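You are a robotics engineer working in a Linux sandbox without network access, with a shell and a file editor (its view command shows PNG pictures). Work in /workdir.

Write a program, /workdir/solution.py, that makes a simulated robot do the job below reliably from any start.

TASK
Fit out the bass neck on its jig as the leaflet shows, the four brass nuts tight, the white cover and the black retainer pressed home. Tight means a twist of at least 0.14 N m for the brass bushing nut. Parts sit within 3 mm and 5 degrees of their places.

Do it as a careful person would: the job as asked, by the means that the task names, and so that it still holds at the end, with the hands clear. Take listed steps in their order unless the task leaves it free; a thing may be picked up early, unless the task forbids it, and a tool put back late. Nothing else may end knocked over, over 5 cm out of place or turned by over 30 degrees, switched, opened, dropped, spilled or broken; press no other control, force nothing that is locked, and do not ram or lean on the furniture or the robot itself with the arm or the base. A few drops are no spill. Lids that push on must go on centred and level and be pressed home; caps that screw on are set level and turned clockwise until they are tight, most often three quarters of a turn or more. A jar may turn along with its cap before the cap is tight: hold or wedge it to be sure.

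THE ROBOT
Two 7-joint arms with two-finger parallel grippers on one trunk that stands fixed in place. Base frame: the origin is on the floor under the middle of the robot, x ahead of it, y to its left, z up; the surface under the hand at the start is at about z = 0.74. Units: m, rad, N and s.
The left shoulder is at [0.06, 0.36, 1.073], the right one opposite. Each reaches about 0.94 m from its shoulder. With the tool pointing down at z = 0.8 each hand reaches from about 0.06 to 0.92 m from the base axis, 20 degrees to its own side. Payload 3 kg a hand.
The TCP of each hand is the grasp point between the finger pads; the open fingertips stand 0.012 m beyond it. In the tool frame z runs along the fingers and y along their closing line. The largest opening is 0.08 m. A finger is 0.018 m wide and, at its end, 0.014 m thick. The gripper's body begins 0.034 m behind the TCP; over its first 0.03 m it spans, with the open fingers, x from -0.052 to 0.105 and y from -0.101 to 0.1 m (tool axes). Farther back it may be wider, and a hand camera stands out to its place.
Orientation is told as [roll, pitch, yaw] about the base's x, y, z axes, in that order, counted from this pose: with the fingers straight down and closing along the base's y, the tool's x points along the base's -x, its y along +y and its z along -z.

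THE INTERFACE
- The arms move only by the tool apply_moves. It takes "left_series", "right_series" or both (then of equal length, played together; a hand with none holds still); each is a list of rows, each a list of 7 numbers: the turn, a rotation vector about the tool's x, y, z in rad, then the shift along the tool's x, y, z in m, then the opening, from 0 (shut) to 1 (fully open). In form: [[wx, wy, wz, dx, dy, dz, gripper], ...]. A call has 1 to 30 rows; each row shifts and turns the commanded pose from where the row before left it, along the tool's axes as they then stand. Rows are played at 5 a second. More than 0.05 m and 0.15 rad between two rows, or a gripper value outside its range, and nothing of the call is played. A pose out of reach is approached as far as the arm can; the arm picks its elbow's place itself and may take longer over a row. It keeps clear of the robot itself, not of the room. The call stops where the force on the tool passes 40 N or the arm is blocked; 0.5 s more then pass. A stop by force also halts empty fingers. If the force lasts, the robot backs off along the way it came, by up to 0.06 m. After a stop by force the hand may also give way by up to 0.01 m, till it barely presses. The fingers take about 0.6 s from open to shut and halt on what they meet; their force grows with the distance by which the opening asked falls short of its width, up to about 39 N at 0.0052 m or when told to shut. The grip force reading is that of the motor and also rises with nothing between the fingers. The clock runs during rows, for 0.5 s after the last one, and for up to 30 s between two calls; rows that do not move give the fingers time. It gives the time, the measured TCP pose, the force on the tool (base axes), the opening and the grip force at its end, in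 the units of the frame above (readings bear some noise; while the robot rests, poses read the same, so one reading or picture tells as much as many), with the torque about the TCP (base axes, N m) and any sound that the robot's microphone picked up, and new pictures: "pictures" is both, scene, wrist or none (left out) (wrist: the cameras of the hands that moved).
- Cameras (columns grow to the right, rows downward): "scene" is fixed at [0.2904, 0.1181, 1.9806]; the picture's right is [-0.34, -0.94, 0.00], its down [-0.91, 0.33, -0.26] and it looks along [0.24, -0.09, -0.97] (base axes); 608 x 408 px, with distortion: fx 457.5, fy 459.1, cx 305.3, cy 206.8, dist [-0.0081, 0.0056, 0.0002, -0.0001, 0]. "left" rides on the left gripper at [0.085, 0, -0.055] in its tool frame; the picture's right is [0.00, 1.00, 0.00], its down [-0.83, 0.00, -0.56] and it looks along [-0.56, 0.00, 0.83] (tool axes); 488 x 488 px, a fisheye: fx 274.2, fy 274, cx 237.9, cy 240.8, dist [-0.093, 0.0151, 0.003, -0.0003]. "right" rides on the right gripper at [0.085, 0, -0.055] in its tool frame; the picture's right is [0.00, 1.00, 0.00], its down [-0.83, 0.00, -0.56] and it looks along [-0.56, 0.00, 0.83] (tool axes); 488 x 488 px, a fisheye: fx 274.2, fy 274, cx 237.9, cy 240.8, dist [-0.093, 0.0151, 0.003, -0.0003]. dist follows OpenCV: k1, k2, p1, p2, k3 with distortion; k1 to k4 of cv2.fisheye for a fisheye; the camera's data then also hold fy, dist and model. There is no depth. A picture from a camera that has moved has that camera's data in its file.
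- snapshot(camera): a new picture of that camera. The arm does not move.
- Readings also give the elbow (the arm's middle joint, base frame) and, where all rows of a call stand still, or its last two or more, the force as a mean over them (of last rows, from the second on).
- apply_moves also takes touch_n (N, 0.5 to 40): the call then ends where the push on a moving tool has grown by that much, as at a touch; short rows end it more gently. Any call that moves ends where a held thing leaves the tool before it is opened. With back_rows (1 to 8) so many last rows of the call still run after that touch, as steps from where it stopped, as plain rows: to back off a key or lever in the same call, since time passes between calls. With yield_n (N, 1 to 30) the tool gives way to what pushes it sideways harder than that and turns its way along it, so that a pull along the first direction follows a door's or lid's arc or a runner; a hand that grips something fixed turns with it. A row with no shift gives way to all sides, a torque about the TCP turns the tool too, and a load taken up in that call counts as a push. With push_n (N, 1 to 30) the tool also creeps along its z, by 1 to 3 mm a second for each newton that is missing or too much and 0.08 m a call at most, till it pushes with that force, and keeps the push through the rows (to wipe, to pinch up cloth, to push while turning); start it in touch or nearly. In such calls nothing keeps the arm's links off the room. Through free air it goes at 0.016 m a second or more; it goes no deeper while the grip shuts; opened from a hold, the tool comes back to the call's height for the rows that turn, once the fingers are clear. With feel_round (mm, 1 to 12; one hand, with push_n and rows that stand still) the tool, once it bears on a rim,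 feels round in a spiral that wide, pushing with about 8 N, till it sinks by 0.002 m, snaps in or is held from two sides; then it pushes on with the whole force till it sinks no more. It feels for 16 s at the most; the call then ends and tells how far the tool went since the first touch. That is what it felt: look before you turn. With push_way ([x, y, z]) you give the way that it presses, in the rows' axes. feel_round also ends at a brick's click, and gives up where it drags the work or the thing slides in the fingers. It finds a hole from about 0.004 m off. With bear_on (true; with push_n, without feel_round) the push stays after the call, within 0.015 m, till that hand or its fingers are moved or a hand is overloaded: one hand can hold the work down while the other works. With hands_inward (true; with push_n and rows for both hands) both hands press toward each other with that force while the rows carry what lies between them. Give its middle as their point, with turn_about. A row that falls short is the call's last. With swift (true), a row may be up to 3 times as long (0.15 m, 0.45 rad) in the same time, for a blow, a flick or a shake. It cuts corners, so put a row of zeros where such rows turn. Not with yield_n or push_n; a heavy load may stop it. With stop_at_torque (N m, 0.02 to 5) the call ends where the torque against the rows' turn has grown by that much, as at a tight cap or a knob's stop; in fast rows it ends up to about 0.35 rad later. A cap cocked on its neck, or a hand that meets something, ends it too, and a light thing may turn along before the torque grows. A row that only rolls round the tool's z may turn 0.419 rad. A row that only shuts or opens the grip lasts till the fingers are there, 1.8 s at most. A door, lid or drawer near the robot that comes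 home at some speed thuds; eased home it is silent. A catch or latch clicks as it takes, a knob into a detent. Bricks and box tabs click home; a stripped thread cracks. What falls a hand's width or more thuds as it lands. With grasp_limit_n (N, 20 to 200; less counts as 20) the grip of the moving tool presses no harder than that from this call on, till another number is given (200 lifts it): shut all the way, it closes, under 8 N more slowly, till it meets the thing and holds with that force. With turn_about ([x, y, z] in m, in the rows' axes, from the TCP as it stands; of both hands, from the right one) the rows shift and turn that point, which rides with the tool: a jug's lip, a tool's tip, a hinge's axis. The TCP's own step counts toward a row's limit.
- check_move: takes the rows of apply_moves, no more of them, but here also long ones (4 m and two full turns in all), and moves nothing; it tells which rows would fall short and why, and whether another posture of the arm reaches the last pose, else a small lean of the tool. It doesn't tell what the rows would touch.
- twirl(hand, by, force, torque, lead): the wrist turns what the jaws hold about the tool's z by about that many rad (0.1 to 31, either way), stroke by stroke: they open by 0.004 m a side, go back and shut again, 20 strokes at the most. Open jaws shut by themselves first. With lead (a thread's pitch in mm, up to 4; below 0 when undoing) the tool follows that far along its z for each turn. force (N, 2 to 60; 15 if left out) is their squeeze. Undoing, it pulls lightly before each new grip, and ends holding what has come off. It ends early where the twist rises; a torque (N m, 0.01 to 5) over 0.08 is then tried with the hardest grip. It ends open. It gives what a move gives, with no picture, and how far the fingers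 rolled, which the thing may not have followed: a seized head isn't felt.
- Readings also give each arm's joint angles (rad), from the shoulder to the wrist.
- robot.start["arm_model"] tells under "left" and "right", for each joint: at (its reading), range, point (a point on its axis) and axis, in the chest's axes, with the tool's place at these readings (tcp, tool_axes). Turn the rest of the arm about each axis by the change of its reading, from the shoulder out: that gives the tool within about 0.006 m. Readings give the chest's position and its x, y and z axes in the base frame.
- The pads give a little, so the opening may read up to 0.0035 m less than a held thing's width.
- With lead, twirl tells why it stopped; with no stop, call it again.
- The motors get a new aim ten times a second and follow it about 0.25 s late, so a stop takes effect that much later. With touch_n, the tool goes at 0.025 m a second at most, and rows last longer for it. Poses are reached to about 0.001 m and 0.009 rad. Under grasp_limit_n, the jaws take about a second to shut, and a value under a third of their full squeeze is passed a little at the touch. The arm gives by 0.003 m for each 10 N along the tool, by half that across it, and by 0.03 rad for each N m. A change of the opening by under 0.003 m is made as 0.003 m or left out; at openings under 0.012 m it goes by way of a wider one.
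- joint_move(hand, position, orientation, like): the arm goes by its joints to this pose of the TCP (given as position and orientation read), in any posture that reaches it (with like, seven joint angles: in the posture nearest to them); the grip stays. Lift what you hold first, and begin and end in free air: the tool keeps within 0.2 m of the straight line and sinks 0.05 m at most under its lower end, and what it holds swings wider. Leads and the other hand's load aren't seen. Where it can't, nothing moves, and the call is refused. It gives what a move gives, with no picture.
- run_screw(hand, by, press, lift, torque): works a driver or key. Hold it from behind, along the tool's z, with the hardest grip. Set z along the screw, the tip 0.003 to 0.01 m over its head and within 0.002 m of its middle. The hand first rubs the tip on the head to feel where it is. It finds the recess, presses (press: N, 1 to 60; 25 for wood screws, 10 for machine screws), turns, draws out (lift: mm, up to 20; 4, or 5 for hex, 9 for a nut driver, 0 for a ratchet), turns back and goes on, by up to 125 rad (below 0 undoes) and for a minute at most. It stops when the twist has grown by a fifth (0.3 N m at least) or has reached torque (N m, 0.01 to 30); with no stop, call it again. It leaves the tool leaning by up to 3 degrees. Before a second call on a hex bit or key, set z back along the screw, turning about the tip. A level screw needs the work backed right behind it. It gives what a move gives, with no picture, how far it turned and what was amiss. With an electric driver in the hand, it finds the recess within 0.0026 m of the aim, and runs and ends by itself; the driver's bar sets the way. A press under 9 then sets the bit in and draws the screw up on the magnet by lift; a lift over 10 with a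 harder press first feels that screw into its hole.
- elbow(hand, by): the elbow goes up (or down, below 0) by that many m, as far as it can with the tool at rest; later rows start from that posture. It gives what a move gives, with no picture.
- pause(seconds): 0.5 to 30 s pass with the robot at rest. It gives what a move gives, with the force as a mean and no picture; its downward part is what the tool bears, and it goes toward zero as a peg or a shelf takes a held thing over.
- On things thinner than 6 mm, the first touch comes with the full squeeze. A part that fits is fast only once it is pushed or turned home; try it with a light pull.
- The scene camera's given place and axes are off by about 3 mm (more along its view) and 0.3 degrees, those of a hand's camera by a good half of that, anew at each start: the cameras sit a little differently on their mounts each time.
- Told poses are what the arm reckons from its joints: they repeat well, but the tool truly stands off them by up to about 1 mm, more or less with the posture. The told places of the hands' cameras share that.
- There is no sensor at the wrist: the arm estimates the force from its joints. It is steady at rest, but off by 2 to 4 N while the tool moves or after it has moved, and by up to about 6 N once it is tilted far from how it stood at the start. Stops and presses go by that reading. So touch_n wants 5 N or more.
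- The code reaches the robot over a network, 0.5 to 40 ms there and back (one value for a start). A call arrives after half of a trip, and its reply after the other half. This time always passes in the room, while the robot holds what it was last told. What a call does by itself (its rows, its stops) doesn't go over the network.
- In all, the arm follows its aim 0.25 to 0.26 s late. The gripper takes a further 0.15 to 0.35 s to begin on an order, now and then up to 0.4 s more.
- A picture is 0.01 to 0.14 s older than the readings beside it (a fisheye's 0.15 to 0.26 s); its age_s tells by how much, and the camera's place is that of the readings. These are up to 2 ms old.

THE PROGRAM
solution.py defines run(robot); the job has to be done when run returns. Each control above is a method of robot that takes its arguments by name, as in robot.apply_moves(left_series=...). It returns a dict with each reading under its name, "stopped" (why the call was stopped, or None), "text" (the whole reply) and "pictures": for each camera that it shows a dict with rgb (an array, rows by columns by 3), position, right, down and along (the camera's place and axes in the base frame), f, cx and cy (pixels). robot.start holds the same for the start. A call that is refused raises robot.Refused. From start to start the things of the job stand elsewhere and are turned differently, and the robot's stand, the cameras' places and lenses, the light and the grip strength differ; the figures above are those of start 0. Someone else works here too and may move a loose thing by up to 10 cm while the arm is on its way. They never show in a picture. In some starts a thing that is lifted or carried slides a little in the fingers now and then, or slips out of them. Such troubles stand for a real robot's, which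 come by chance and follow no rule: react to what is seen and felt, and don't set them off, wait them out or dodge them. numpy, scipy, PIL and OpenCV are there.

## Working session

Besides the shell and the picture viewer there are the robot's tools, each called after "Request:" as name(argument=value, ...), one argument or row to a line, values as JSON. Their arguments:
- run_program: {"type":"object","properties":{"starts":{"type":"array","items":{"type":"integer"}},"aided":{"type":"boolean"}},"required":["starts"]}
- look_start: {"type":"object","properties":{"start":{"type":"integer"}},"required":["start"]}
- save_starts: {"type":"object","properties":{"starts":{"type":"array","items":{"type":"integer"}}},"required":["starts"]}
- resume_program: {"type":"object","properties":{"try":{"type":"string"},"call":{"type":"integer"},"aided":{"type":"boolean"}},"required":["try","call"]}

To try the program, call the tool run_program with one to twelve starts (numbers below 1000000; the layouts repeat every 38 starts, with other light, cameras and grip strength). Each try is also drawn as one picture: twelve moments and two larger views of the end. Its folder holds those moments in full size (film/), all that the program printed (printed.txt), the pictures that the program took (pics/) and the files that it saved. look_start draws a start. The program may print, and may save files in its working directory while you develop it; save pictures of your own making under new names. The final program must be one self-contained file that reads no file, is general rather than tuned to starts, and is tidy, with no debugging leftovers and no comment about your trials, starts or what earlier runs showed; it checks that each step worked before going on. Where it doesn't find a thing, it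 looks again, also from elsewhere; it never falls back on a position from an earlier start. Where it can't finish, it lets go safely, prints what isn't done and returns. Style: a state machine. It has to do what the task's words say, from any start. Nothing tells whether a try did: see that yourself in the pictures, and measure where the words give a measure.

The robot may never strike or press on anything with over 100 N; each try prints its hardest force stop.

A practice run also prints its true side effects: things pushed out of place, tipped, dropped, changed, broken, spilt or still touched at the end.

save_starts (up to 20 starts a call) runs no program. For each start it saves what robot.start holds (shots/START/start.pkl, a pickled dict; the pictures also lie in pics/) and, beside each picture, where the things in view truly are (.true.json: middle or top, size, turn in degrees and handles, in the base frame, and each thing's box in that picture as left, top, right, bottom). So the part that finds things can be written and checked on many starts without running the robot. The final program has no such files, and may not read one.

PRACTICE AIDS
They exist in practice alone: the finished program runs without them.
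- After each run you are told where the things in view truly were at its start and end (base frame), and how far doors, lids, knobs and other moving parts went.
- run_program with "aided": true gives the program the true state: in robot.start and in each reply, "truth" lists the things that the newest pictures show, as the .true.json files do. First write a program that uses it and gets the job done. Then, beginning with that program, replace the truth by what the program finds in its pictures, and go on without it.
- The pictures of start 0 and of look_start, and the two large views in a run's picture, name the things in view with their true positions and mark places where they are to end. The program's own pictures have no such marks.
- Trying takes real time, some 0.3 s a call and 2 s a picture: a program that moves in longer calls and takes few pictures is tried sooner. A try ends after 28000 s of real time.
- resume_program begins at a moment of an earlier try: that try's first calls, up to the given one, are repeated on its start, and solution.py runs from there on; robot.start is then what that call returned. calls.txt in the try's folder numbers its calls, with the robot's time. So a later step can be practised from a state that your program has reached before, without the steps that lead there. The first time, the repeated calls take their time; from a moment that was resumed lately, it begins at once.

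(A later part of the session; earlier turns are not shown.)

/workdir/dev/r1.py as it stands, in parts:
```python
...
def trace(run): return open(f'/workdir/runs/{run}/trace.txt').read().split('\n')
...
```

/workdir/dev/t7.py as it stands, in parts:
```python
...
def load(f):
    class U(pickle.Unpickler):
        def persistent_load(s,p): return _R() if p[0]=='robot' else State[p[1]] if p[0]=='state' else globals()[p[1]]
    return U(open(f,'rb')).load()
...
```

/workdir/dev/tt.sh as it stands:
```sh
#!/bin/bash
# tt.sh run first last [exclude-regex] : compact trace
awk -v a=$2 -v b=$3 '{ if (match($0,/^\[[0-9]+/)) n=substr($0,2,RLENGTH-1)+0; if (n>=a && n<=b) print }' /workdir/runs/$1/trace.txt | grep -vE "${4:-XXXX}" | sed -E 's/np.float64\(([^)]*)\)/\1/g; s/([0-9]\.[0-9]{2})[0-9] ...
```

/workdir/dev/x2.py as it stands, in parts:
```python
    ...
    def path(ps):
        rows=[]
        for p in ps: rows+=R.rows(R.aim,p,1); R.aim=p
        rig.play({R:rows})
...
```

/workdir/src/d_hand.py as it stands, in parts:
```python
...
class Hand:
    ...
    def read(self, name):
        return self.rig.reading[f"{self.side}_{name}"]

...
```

```bash
cd /workdir && cat dev/lg.sh; dev/lg.sh 029_start76 283 288; dev/lg.sh 029_start75 217 222; dev/lg.sh 029_start76 207 213;  dev/lg.sh 029_start76 304 309
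```

```text
#!/bin/bash
# lg.sh run first last
awk -v a=$2 -v b=$3 '$1>=a && $1<=b' /workdir/runs/$1/log.txt | sed -E "s/apply_moves \{'//; s/_series': '/ /; s/ rows sum//; s/position=/p=/; s/orientation=/o=/; s/ grasp_force=/ gf=/; s/stop=None //; s/stop=stopped in row ([0-9]+) \(\w+ hand\): (.{24})[^=]*p=/STOP\1 \2 p=/; s/stops so far[^|]*\|?//; s/stopped in row.*//; s/, / /g; s/'push_way': \[[^]]*\]//; s/torque=/T=/; s/force=/F=/; s/width=/w=/; s/joint angles=/j=/" | cut -c1-${4:-300}
283 t=546.2 right 2 [0.001 -0.002 0.0016 -0.0 0.0003 0.0301] g=0.357'} -> p=[0.6992 -0.316 0.7754] o=[0.003 0.0 -0.005] F=[0.0 1.0 -1.5] T=[-0.24 -0.03 0.24] w=0.0284 gf=0.1 j=[0.007 0.723 0.061 1.831 -0.068 0.592 0.115] :: 
284 t=547.6 right 4 [0.0012 0.0005 -0.0016 0.0 -0.0 0.016] g=0.357' 'touch_n': 7} -> p=[0.6989 -0.3162 0.7599] o=[-0.005 0.002 0.002] F=[0.1 1.2 -1.4] T=[-0.19 -0.05 0.23] w=0.0284 gf=0.1 j=[0.016 0.757 0.054 1.817 -0.077 0.572 0.119] :: 
285 t=548.5 right 1 [0.0 0.0 0.0 0.0 0.0 0.0] g=0.195'} -> p=[0.6992 -0.3164 0.7613] o=[-0.003 0.002 0.0] F=[-0.2 -0.8 -0.4] T=[0.05 -0.09 0.13] w=0.0154 gf=0.2 j=[0.014 0.754 0.056 1.819 -0.077 0.572 0.117] :: 
286 t=549.6 right 1 [0.0 0.0 0.0 0.0 0.0 0.0] g=0.357'} -> p=[0.6989 -0.316 0.7598] o=[-0.003 0.002 0.0] F=[0.4 -0.9 -1.8] T=[-0.03 0.02 0.12] w=0.0283 gf=0.1 j=[0.014 0.757 0.056 1.819 -0.077 0.571 0.119] :: 
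287 t=550.6 pause {'seconds': 0.5} -> p=[0.6989 -0.3161 0.7599] o=[-0.003 0.002 0.0] F=[0.5 -1.0 -1.8] T=[-0.02 0.03 0.12] w=0.0283 gf=0.0 j=[0.014 0.756 0.056 1.819 -0.077 0.571 0.119] :: 
288 t=551.8 right 3 [0.0 0.0 0.0 0.0 -0.0001 -0.04] g=0.357'} -> p=[0.6986 -0.3162 0.7993] o=[-0.003 0.002 0.002] F=[2.4 1.9 -2.6] T=[-0.43 0.29 0.24] w=0.0283 gf=0.0 j=[0.01 0.67 0.061 1.847 -0.07 0.627 0.113] :: 
217 t=384.6 right 2 [-0.0004 -0.0007 -0.0012 -0.0005 0.0004 0.0297] g=0.357'} -> p=[0.5869 -0.0129 0.7846] o=[-0.002 0.002 1.304] F=[-1.9 1.9 0.7] T=[-0.21 -0.08 -0.03] w=0.0286 gf=0.1 j=[0.688 0.684 -0.106 1.876 0.119 0.586 -0.796] :: 
218 t=386.0 right 4 [-0.0005 -0.0009 -0.0011 0.0001 -0.0 0.0164] g=0.357' 'touch_n': 7} -> p=[0.5869 -0.0131 0.768] o=[-0.002 0.002 1.304] F=[-2.3 1.1 0.9] T=[-0.14 -0.22 -0.01] w=0.0286 gf=0.1 j=[0.682 0.721 -0.099 1.866 0.12 0.562 -0.798] :: 
219 t=387.1 right 1 [0.0 0.0 0.0 0.0 0.0 0.0] g=0.195'} -> p=[0.5869 -0.0129 0.7689] o=[-0.002 0.002 1.304] F=[-2.2 1.2 3.6] T=[-0.14 -0.13 -0.05] w=0.0158 gf=0.4 j=[0.682 0.719 -0.099 1.866 0.12 0.564 -0.798] :: 
220 t=388.2 right 1 [0.0 0.0 0.0 0.0 0.0 0.0] g=0.357'} -> p=[0.5871 -0.0129 0.7678] o=[-0.002 0.002 1.304] F=[-2.1 0.8 1.4] T=[-0.11 -0.18 0.05] w=0.0288 gf=0.1 j=[0.682 0.721 -0.099 1.866 0.12 0.562 -0.798] :: 
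221 t=389.2 pause {'seconds': 0.5} -> p=[0.5871 -0.0129 0.7679] o=[-0.002 0.002 1.304] F=[-2.2 0.7 1.4] T=[-0.11 -0.18 0.05] w=0.0288 gf=0.0 j=[0.682 0.721 -0.099 1.866 0.12 0.562 -0.798] :: 
222 t=390.3 right 3 [0.0 0.0 0.0 0.0 -0.0 -0.04] g=0.357'} -> p=[0.5871 -0.013 0.8072] o=[-0.002 0.002 1.304] F=[-1.7 1.2 0.0] T=[-0.05 -0.07 -0.04] w=0.0288 gf=0.2 j=[0.686 0.635 -0.106 1.892 0.105 0.621 -0.789] :: 
207 t=421.1 right 2 [-0.0019 -0.0005 0.0015 -0.0002 -0.0002 0.03] g=0.357'} -> p=[0.6398 -0.1988 0.7803] o=[0.002 -0.004 2.347] F=[1.8 1.9 -1.6] T=[-0.3 0.21 0.08] w=0.029 gf=0.0 j=[-0.12 0.679 0.38 1.977 -0.442 0.571 -1.784] :: 
208 t=422.2 right 3 [-0.0001 0.0011 -0.0017 0.0003 -0.0003 0.0147] g=0.357' 'touch_n': 7} -> p=[0.6401 -0.1987 0.7652] o=[0.002 -0.004 2.347] F=[0.2 1.7 -2.1] T=[-0.13 -0.07 0.01] w=0.029 gf=0.0 j=[-0.108 0.712 0.365 1.965 -0.457 0.548 -1.775] :: 
209 t=423.5 right 1 [0.0 0.0 0.0 0.0 0.0 0.0] g=0.195'} -> p=[0.6401 -0.1985 0.7652] o=[0.002 -0.004 2.349] F=[0.2 1.6 -2.5] T=[-0.13 -0.04 0.07] w=0.0131 gf=3.1 j=[-0.108 0.712 0.365 1.965 -0.457 0.55 -1.777] :: 
210 t=424.7 right 1 [0.0 0.0 0.0 0.0 0.0 0.0] g=0.357'} -> p=[0.6401 -0.1986 0.7652] o=[0.002 -0.004 2.349] F=[0.1 1.3 -2.4] T=[-0.1 -0.05 0.03] w=0.0292 gf=0.0 j=[-0.108 0.712 0.365 1.965 -0.457 0.55 -1.777] :: 
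211 t=425.7 pause {'seconds': 0.5} -> p=[0.6401 -0.1985 0.7652] o=[0.002 -0.004 2.349] F=[0.1 1.4 -2.5] T=[-0.11 -0.05 0.03] w=0.0292 gf=0.0 j=[-0.108 0.712 0.365 1.965 -0.457 0.55 -1.777] :: 
212 t=426.8 right 3 [0.0 0.0 0.0 -0.0 -0.0 -0.04] g=0.357'} -> p=[0.6408 -0.1991 0.8055] o=[0.002 -0.004 2.349] F=[1.0 2.8 -1.7] T=[-0.35 0.37 -0.02] w=0.0292 gf=0.0 j=[-0.143 0.625 0.41 1.991 -0.417 0.611 -1.805] :: 
213 t=428.5 right 3 [-0.0126 0.1017 0.2553 0.0346 0.0033 -0.0845] g=1.000'} -> p=[0.6586 -0.2251 0.8913] o=[0.003 0.103 2.093] F=[0.3 0.6 -2.7] T=[0.13 0.22 0.23] w=0.08 gf=0.0 j=[-0.112 0.449 0.367 1.984 -0.382 0.744 -1.588] :: 
304 t=583.7 right 2 [-0.0005 0.0002 0.0007 0.0011 0.001 0.0298] g=0.357'} -> p=[0.7018 -0.3142 0.7761] o=[0.0 -0.004 2.878] F=[-1.4 1.2 -0.1] T=[-0.2 -0.06 0.04] w=0.029 gf=0.0 j=[-0.426 0.829 0.529 1.785 -0.613 0.7 -2.433] :: 
305 t=585.0 right 4 [-0.0002 0.001 0.0003 0.0001 -0.0004 0.0162] g=0.357' 'touch_n': 7} -> p=[0.7019 -0.3136 0.7604] o=[0.0 -0.002 2.878] F=[-0.3 2.0 -1.3] T=[-0.41 -0.05 0.18] w=0.029 gf=0.1 j=[-0.41 0.86 0.51 1.772 -0.628 0.681 -2.424] :: 
306 t=586.8 right 1 [0.0 0.0 0.0 0.0 0.0 0.0] g=0.195'} -> p=[0.7019 -0.3133 0.7604] o=[0.0 -0.002 2.878] F=[-0.9 0.9 -2.1] T=[-0.34 -0.1 0.22] w=0.0202 gf=36.4 j=[-0.41 0.86 0.51 1.772 -0.628 0.681 -2.424] :: 
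307 t=587.7 right 2 [0.0 0.0 0.0 -0.0 -0.0 -0.015] g=0.195'} -> p=[0.7014 -0.3132 0.7755] o=[0.0 -0.002 2.878] F=[0.1 1.1 -2.4] T=[-0.2 0.03 0.17] w=0.0202 gf=37.0 j=[-0.422 0.829 0.527 1.785 -0.613 0.698 -2.431] :: 
308 t=591.4 right 15 [-0.0017 -0.0005 1.5676 -0.2724 -0.1187 -0.0819] g=0.195'} -> STOP15 the held thing left the  p=[0.6427 0.0118 0.8574] o=[0.0 0.002 1.304] F=[-2.0 0.0 -1.3] T=[-0.17 -0.15 0.18] w=0.0106 gf=0.1 j=[0.264 0.73 0.361 1.614 -0.319 0.857 -0.552] :: 
309 t=592.4 pause {'seconds': 0.5} -> p=[0.6427 0.0115 0.8572] o=[0.0 0.002 1.305] F=[-1.3 -0.4 -1.8] T=[-0.12 -0.07 0.1] w=0.0158 gf=0.1 j=[0.262 0.73 0.363 1.614 -0.319 0.857 -0.555] :: 
```

```bash
cd /workdir && dev/lg.sh 029_start79 249 256 260; dev/lg.sh 029_start79 380 389 260; dev/lg.sh 029_start79 422 428 260;  python3 - <<'E'
import json
for t in json.load(open(f'/workdir/shots/0/pics/000_scene.true.json'))['things']:
    if 'wash' in t['name']: print(t['name'],t['centre'],t['yaw'],t.get('tilt'))
E
```

```text
249 t=590.8 right 13 [0.1554 0.1976 1.5613 0.179 -0.1034 -0.0247] g=0.000'} -> p=[0.625 -0.2146 0.8148] o=[0.002 -0.005 1.044] F=[0.3 2.1 0.0] T=[-0.14 0.04 -0.11] w=0.0 gf=18.1 j=[0.258 0.511 -0.007 2.089 0.016 0.539 -0.805] :: 
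250 t=591.5 right 1 [0.0 0.0 0.0 0.0 0.0 0.0] g=0.000'} -> p=[0.6249 -0.2148 0.8148] o=[0.0 -0.004 1.046] F=[0.2 1.8 0.6] T=[-0.02 0.05 -0.11] w=0.0 gf=18.0 j=[0.26 0.51 -0.007 2.091 0.014 0.538 -0.805] :: 
251 t=592.5 right 2 [0.0004 0.0018 -0.0005 -0.0 -0.0001 0.037] g=0.000'} -> p=[0.6254 -0.2149 0.7776] o=[0.003 -0.002 1.045] F=[-1.5 0.6 0.9] T=[0.01 0.05 -0.07] w=0.0 gf=18.0 j=[0.257 0.599 -0.003 2.065 0.01 0.48 -0.805] :: 
252 t=593.7 right 2 [0.0004 0.0008 -0.0006 0.0 0.0 0.0097] g=0.000' 'touch_n': 5} -> STOP2 the force on the tool ch p=[0.6257 -0.2146 0.7703] o=[0.002 -0.002 1.045] F=[-1.8 1.2 -0.4] T=[-0.22 -0.2 0.1] w=0.0 gf=18.0 j=[0.255 0.616 -0.003 2.059 0.01 0.466 -0.80
253 t=595.4 right 6 [-0.0 0.0 0.0 -0.0081 -0.0138 0.0] g=0.000' 'push_n': 6 } -> p=[0.6408 -0.2146 0.7699] o=[0.003 -0.002 1.045] F=[-3.8 2.9 5.8] T=[-0.28 0.02 0.02] w=0.0 gf=18.4 j=[0.246 0.646 -0.002 2.0 0.009 0.497 -0.808] :: 
254 t=596.5 right 3 [0.0 0.0 0.0 -0.0001 0.0 -0.042] g=0.000'} -> p=[0.641 -0.2147 0.8084] o=[0.002 -0.002 1.045] F=[-0.1 2.4 -0.2] T=[-0.2 -0.02 -0.2] w=0.0 gf=18.5 j=[0.244 0.557 0.0 2.025 0.005 0.559 -0.806] :: 
255 t=597.2 right 1 [0.0 0.0 0.0 0.0 0.0 0.0] g=0.000'} -> p=[0.6411 -0.2145 0.8085] o=[0.002 -0.002 1.045] F=[0.1 2.4 0.1] T=[-0.2 0.02 -0.18] w=0.0 gf=18.3 j=[0.244 0.559 0.0 2.025 0.005 0.56 -0.806] :: 
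256 t=598.5 right 1 [0.0009 0.1018 -0.0004 -0.0073 0.0005 -0.0159] g=1.000'} -> p=[0.6443 -0.2085 0.825] o=[0.004 0.105 1.047] F=[-1.3 -0.3 1.4] T=[0.13 -0.07 -0.18] w=0.0801 gf=0.0 j=[0.314 0.559 -0.049 1.948 -0.068 0.714 -0.723] :: 
380 t=803.0 right 7 [-0.0203 -0.0709 0.5128 0.1269 -0.0212 0.0516] g=0.357'} -> p=[0.6217 -0.2184 0.8112] o=[0.002 -0.002 0.539] F=[-1.0 2.6 -2.2] T=[-0.37 -0.08 0.12] w=0.0286 gf=0.1 j=[0.726 0.574 -0.464 2.084 0.464 0.583 -0.606] :: 
381 t=803.8 right 1 [0.0 0.0 0.0 0.0 0.0 0.0] g=0.357'} -> p=[0.6214 -0.2182 0.8108] o=[0.002 -0.002 0.539] F=[-0.9 2.7 -2.5] T=[-0.31 -0.01 0.1] w=0.0286 gf=0.0 j=[0.726 0.574 -0.464 2.086 0.464 0.581 -0.606] :: 
382 t=804.8 right 2 [-0.0 0.0005 0.0022 0.0 0.0011 0.0304] g=0.357'} -> p=[0.6209 -0.217 0.7803] o=[0.002 -0.002 0.539] F=[-1.1 1.0 0.9] T=[-0.21 0.1 0.18] w=0.0286 gf=0.0 j=[0.691 0.641 -0.415 2.065 0.501 0.532 -0.63] :: 
383 t=805.9 right 3 [0.0001 0.001 0.0017 -0.0001 -0.0001 0.0149] g=0.357' 'touch_n': 7} -> p=[0.621 -0.2174 0.7657] o=[0.002 -0.002 0.539] F=[-0.4 2.5 0.8] T=[-0.36 -0.06 0.13] w=0.0286 gf=0.1 j=[0.674 0.674 -0.394 2.053 0.518 0.51 -0.642] :: 
384 t=807.8 right 1 [0.0 0.0 0.0 0.0 0.0 0.0] g=0.195'} -> STOP1 the held thing left the  p=[0.6217 -0.2174 0.7666] o=[-0.002 0.004 0.529] F=[0.1 1.8 1.6] T=[-0.24 0.01 -0.02] w=0.0154 gf=0.1 j=[0.679 0.675 -0.401 2.049 0.513 0.517 -0.625] :: 
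385 t=808.5 right 1 [0.0 0.0 0.0 0.0 0.0 0.0] g=0.195'} -> p=[0.6219 -0.2174 0.7668] o=[-0.002 0.002 0.53] F=[0.1 1.8 1.6] T=[-0.25 0.02 -0.02] w=0.0154 gf=0.2 j=[0.679 0.674 -0.401 2.049 0.511 0.517 -0.627] :: 
386 t=809.6 right 1 [0.0 0.0 0.0 0.0 0.0 0.0] g=0.357'} -> p=[0.6219 -0.2174 0.7668] o=[-0.002 0.002 0.53] F=[0.0 1.9 1.6] T=[-0.25 0.0 -0.02] w=0.0283 gf=0.0 j=[0.679 0.674 -0.401 2.049 0.511 0.517 -0.627] :: 
387 t=810.6 pause {'seconds': 0.5} -> p=[0.6219 -0.2174 0.7668] o=[-0.002 0.002 0.53] F=[0.0 1.7 1.4] T=[-0.26 -0.01 0.0] w=0.0283 gf=0.1 j=[0.679 0.674 -0.401 2.049 0.511 0.517 -0.627] :: 
388 t=811.7 right 3 [0.0 0.0 0.0 0.0001 -0.0001 -0.04] g=0.357'} -> p=[0.6214 -0.2173 0.8068] o=[-0.002 0.002 0.529] F=[1.6 2.0 1.3] T=[-0.26 0.09 -0.18] w=0.0283 gf=0.1 j=[0.716 0.583 -0.45 2.08 0.452 0.576 -0.585] :: 
389 t=813.3 right 2 [-0.004 0.0974 0.006 0.0219 -0.0004 -0.0836] g=1.000'} -> p=[0.6051 -0.2277 0.8905] o=[-0.002 0.098 0.524] F=[-0.5 1.5 0.1] T=[-0.36 -0.03 0.07] w=0.0798 gf=0.1 j=[0.805 0.396 -0.574 2.1 0.251 0.817 -0.45] :: 
422 t=884.4 right 2 [0.0012 -0.0013 0.0004 -0.0011 -0.0008 0.0302] g=0.357'} -> p=[0.6556 -0.3704 0.78] o=[0.002 0.004 0.335] F=[0.3 3.2 -2.3] T=[-0.44 -0.01 0.05] w=0.0291 gf=0.1 j=[0.559 0.731 -0.565 1.981 0.663 0.625 -0.785] :: 
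423 t=885.5 right 3 [0.0003 -0.0013 0.0002 0.0001 0.0003 0.0147] g=0.357' 'touch_n': 7} -> p=[0.6548 -0.3693 0.766] o=[0.004 0.004 0.337] F=[-0.5 2.8 -0.7] T=[-0.36 0.0 0.17] w=0.0291 gf=0.1 j=[0.543 0.757 -0.543 1.972 0.679 0.604 -0.794] :: 
424 t=886.6 right 1 [0.0 0.0 0.0 0.0 0.0 0.0] g=0.195'} -> p=[0.6548 -0.3694 0.7659] o=[0.004 0.004 0.337] F=[-0.3 2.8 -0.9] T=[-0.36 0.02 0.15] w=0.016 gf=0.1 j=[0.543 0.757 -0.543 1.972 0.679 0.604 -0.794] :: 
425 t=887.5 right 1 [0.0 0.0 0.0 0.0 0.0 0.0] g=0.357'} -> p=[0.6548 -0.3694 0.7659] o=[0.004 0.004 0.337] F=[-0.3 2.9 -0.8] T=[-0.38 0.02 0.17] w=0.0291 gf=0.1 j=[0.543 0.757 -0.543 1.972 0.679 0.604 -0.794] :: 
426 t=888.5 pause {'seconds': 0.5} -> p=[0.6548 -0.3694 0.7659] o=[0.004 0.004 0.337] F=[-0.4 2.8 -0.9] T=[-0.37 0.03 0.17] w=0.0291 gf=0.1 j=[0.543 0.757 -0.543 1.972 0.679 0.604 -0.794] :: 
427 t=889.6 right 3 [0.0 0.0 0.0 0.0001 0.0 -0.04] g=0.357'} -> p=[0.655 -0.3694 0.8056] o=[0.002 0.0 0.335] F=[-2.2 1.6 -1.0] T=[-0.28 -0.35 -0.07] w=0.0291 gf=0.1 j=[0.581 0.67 -0.595 2.005 0.616 0.649 -0.754] :: 
428 t=891.1 right 2 [0.0104 0.0995 -0.1869 0.0283 -0.0033 -0.0844] g=1.000'} -> p=[0.6313 -0.3827 0.8912] o=[0.0 0.094 0.521] F=[-0.6 2.2 0.0] T=[-0.27 0.01 0.02] w=0.0801 gf=0.0 j=[0.702 0.48 -0.759 2.061 0.374 0.84 -0.801] :: 
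headstock washer [0.646, -0.203, 0.757] -102.0 0
headstock washer [0.635, -0.254, 0.757] -102.0 0
headstock washer [0.624, -0.305, 0.757] -102.0 0
headstock washer [0.614, -0.356, 0.757] -102.0 0
```

```bash
cd /workdir && python3 - <<'E'
import glob,re,os
for f in sorted(glob.glob('runs/0[12][0-9]*/log.txt')):
    d=os.path.dirname(f)
    if not os.path.exists(d+'/trace.txt'): continue
    L=open(f).read().split('\n'); T=open(d+'/trace.txt').read().split('\n')
    for i,l in enumerate(L):
        if 'held thing left' in l and not re.search(r"'1 rows sum \[0.0, 0.0, 0.0, 0.0, 0.0, 0.0\]",l):
            n=int(l.split()[0]); pos=re.search(r'position=(\[.*?\])',l)[1]; prev=re.search(r'position=(\[.*?\])',L[i-1])[1]
            row=re.search(r'stopped in row (\d+)',l)[1]; rows=re.search(r"'(\d+) rows",l)[1]
            mv=[t for t in T if 'MOVE' in t and int(t[1:].split()[0])<=n]
            nx=[t for t in T if ('found in' in t or 'seen_in' in t) and int(t[1:].split()[0])>n]
            s=re.sub(r'np.float64\((.*?)\)',r'\1',nx[0])[:110] if nx else ''
            print(d[5:],n,re.search(r'MOVE (.*?) \[',mv[-1])[1] if mv else '',f'row {row}/{rows}',prev,'->',pos,'thud' if 'thud' in l+L[i+1] else '',s)
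E
```

```text
019_start4 535 brass nut row 18/21 [0.6171, -0.4832, 0.7696] -> [0.5974, -0.1076, 0.8553] thud [543 t=972]  found in 1s [('bras', [600.0, -147.0, 752.0], 0.64, 0)]
019_start6 193 washer row 7/12 [0.5255, -0.2793, 0.7809] -> [0.5301, -0.2249, 0.8495]  [201 t=380]  found in 3s [('wash', [574.0, -296.0, 749.0], 0.57, 0)]
020_start24 255 neck row 4/4 [0.7123, 0.3231, 0.8246] -> [0.7104, 0.3228, 0.8015]  [321 t=659]  seen_in washer 1/1 True s=0.40 n=72 tones [0.11999999731779099, 0.1599999964237213, -0.0700000002
020_start24 354 washer row 3/3 [0.7331, 0.0493, 0.8221] -> [0.7312, 0.0511, 0.8581]  [360 t=735]  seen_in washer 3/3 False s=0.36 n=217 tones [-0.03999999910593033, 0.18000000715255737, -0.230000
021_start24 90 machine head row 6/10 [0.5246, -0.1824, 0.7849] -> [0.6333, -0.0945, 0.8142]  [98 t=215]  seen_in machine head 3/3 False s=0.39 n=560 tones [0.31, 0.42, 0.07] off [0.3, -0.4, 0.0] 
021_start24 126 machine head row 4/16 [0.5758, -0.3149, 0.7845] -> [0.584, -0.2937, 0.8259]  [134 t=279]  seen_in machine head 1/3 True s=0.48 n=251 tones [0.28, 0.08, 0.15] off [-1.2, 0.4, 0.2]  TRUE [0
021_start24 370 machine head row 1/1 [0.5744, -0.1399, 0.7706] -> [0.5741, -0.1385, 0.7972]  [378 t=790]  seen_in machine head 3/3 False s=0.41 n=684 tones [0.23, 0.28, 0.1] off [-8.6, -0.1, 6.2] 
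022_start18 650 cover row 4/4 [0.4805, -0.0281, 0.7749] -> [0.4902, -0.0184, 0.8547]  [660 t=1258]  found in 9s [('cove', [507.0, -30.0, 745.0], 0.61, 180)]
025_start11 370 cover row 15/24 [0.8186, -0.3638, 0.772] -> [0.7272, -0.1099, 0.8884] thud [379 t=682]  found in 1s [('cove', [784.0, 33.0, 745.0], 0.68, 180)]
026_start16 262 brass nut row 5/10 [0.5776, -0.2658, 0.7761] -> [0.5607, -0.1479, 0.816]  [271 t=438]  found in 1s [('bras', [567.0, -188.0, 752.0], 0.67, 0)]
026_start16 390 cover row 10/10 [0.6282, -0.1667, 0.7791] -> [0.4128, -0.1051, 0.7976]  [399 t=633]  found in 1s [('cove', [442.0, -143.0, 745.0], 0.66, 180)]
026_start24 320 brass nut row 6/9 [0.4908, -0.071, 0.7699] -> [0.6042, 0.0007, 0.8226]  [329 t=546]  found in 1s [('bras', [570.0, -26.0, 744.0], 0.68, 0)]
027_start22 114 machine head row 5/24 [0.5179, -0.3486, 0.7856] -> [0.5257, -0.3238, 0.8354]  [123 t=295]  found in 7s [('mach', [500.0, -343.0, 767.0], 0.56, 0)]
028_start23 84 machine head row 4/16 [0.4871, -0.3339, 0.7846] -> [0.4927, -0.325, 0.8358]  [93 t=204]  found in 6s [('mach', [496.0, -406.0, 751.0], 0.53, 102)]
028_start23 301 brass nut row 10/11 [0.5517, -0.1545, 0.7685] -> [0.6572, -0.0435, 0.8581]  [310 t=606]  seen_in brass nut 3/3 False s=0.33 n=337 tones [0.39, 0.08, 0.01] off [0.3, -0.5, -2.2] 
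028_start23 430 bone nut row 6/9 [0.4544, 0.0326, 0.7742] -> [0.5853, 0.0983, 0.8322]  [439 t=834]  seen_in bone nut 3/3 False s=0.38 n=286 tones [-0.27, 0.37, -0.05] off [-0.2, -0.3, -1.2] 
028_start27 477 cover row 9/16 [0.6323, -0.0789, 0.7693] -> [0.5937, 0.035, 0.8543]  [486 t=999]  found in 1s [('cove', [692.0, -37.0, 745.0], 0.79, 31)]
028_start6 101 machine head row 4/22 [0.3423, -0.3051, 0.7845] -> [0.3482, -0.2974, 0.8228]  [110 t=313]  found in 5s [('mach', [342.0, -312.0, 767.0], 0.59, 0)]
029_start76 308 washer row 15/15 [0.7014, -0.3132, 0.7755] -> [0.6427, 0.0118, 0.8574]  [317 t=606]  seen_in washer 3/3 True s=0.73 n=191 tones [0.35, 0.04, 0.0] off [-0.6, -0.5, -0.2] 
029_start77 122 machine head row 5/22 [0.4503, -0.2827, 0.7835] -> [0.4585, -0.2685, 0.8641] thud [131 t=294]  found in 6s []
029_start87 85 machine head row 4/17 [0.5378, -0.1368, 0.7842] -> [0.5374, -0.1374, 0.8645]  [94 t=197]  found in 10s [('mach', [522.0, -129.0, 751.0], 0.5, 102)]
```

```bash
cd /workdir && dev/tt.sh 029_start77 60 150 "stroke|inhand|drift|anchor|neck \[" 170 | head -30; ls runs/029_start77/film | head -20
```

```text
[63] examine nut [444.73 -28.07 740.1] [-0 -0 39.51] -> ['[445.12 -28.64 740.05] [-0 -0 39.53]']
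[67] examine nut [820.54 -157.37 740.04] [-0 -0 61.59] -> ['[820.71 -157.38 740.01] [-0 0 1.72]']
[71] examine nut [810.64 -281.32 740.06] [-0 -0 20.44] -> ['[810.69 -281.04 740.06] [-0 -0 19.11]']
[75] examine nut [565.88 -200.11 740.07] [-0 -0 38.6] -> ['[566.12 -199.45 740.12] [-0 -0 37.87]']
[79] examine washer [624.18 -233.8 756.05] [-0 -0 -0.12] -> ['[624.31 -233.42 756.01] [-0 -0 0.43]']
[83] examine retainer [549.33 -14.21 740.01] [-0 -0 0.68] -> ['[549.78 -14.35 739.97] [-0 -0 0.96]']
[84] STATE CLEAR real 353
[85] STATE MACHINE_HEADS real 361
[85] MOVE MH [467 -199 767] seat right>right cost 0.2 lean 0,0 w14 p0.0
[87] sure MH [-0.03 0.25 -0.02] [0 0 0.09] s=0.58 n=248
[90] grasp w 0.0134 want 0.0137 miss [0.55 0 -0.63]
[95] insert True off [-0.39 0.56 0.22] [0.23 0.06 0.06]
[98] seen_in MH 1/1 True s=0.54 n=234 tones [0.42 0.12 0.03] off [-0.1 0.3 -0.4] 
[98] MOVE MH [584 -343 767] seat right>right cost 0.1 lean 0,0 w14 p0.0
[100] sure MH [-0.2 0.1 -0.01] [-0 -0 -0.25] s=0.66 n=242
[103] grasp w 0.0131 want 0.0137 miss [-0.33 0 -0.16]
[112] insert True off [0.16 0.18 0.11] [-0.33 -0.02 0.02]
[115] seen_in MH 1/1 True s=0.57 n=218 tones [0.38 0.12 0.03] off [0 0.1 -0.1] 
[115] MOVE MH [472 -282 767] seat right>right cost 0.3 lean 5,5 w14 p0.0
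[117] sure MH [-0.02 -0.27 0.02] [-0 0 -0.12] s=0.61 n=243
[120] grasp w 0.0134 want 0.0137 miss [-0.09 0 -1.77]
MACHINE_HEADS: the MH has slipped out of the fingers
[123] STATE RECOVER real 457
[131] found in 6s []
[131] search_near [ 0.481 -0.269 0.863] missing {'MH': 1}
[132] STATE MACHINE_HEADS real 492
[132] MOVE MH [445 -380 767] seat right>right cost 0.4 lean 5,5 w14 p0.0
[134] sure MH [-0.13 0.35 0.02] [-0 0 -0.01] s=0.64 n=249
[137] grasp w 0.0131 want 0.0137 miss [0.19 0 0.38]
[144] insert True off [0.24 -0.1 -0.22] [0.02 0.06 -0.07]
00_0s.png
01_67s.png
02_177s.png
03_287s.png
04_452s.png
05_703s.png
06_1074s.png
07_1323s.png
08_1645s.png
09_2042s.png
10_2660s.png
11_3137s.png
```

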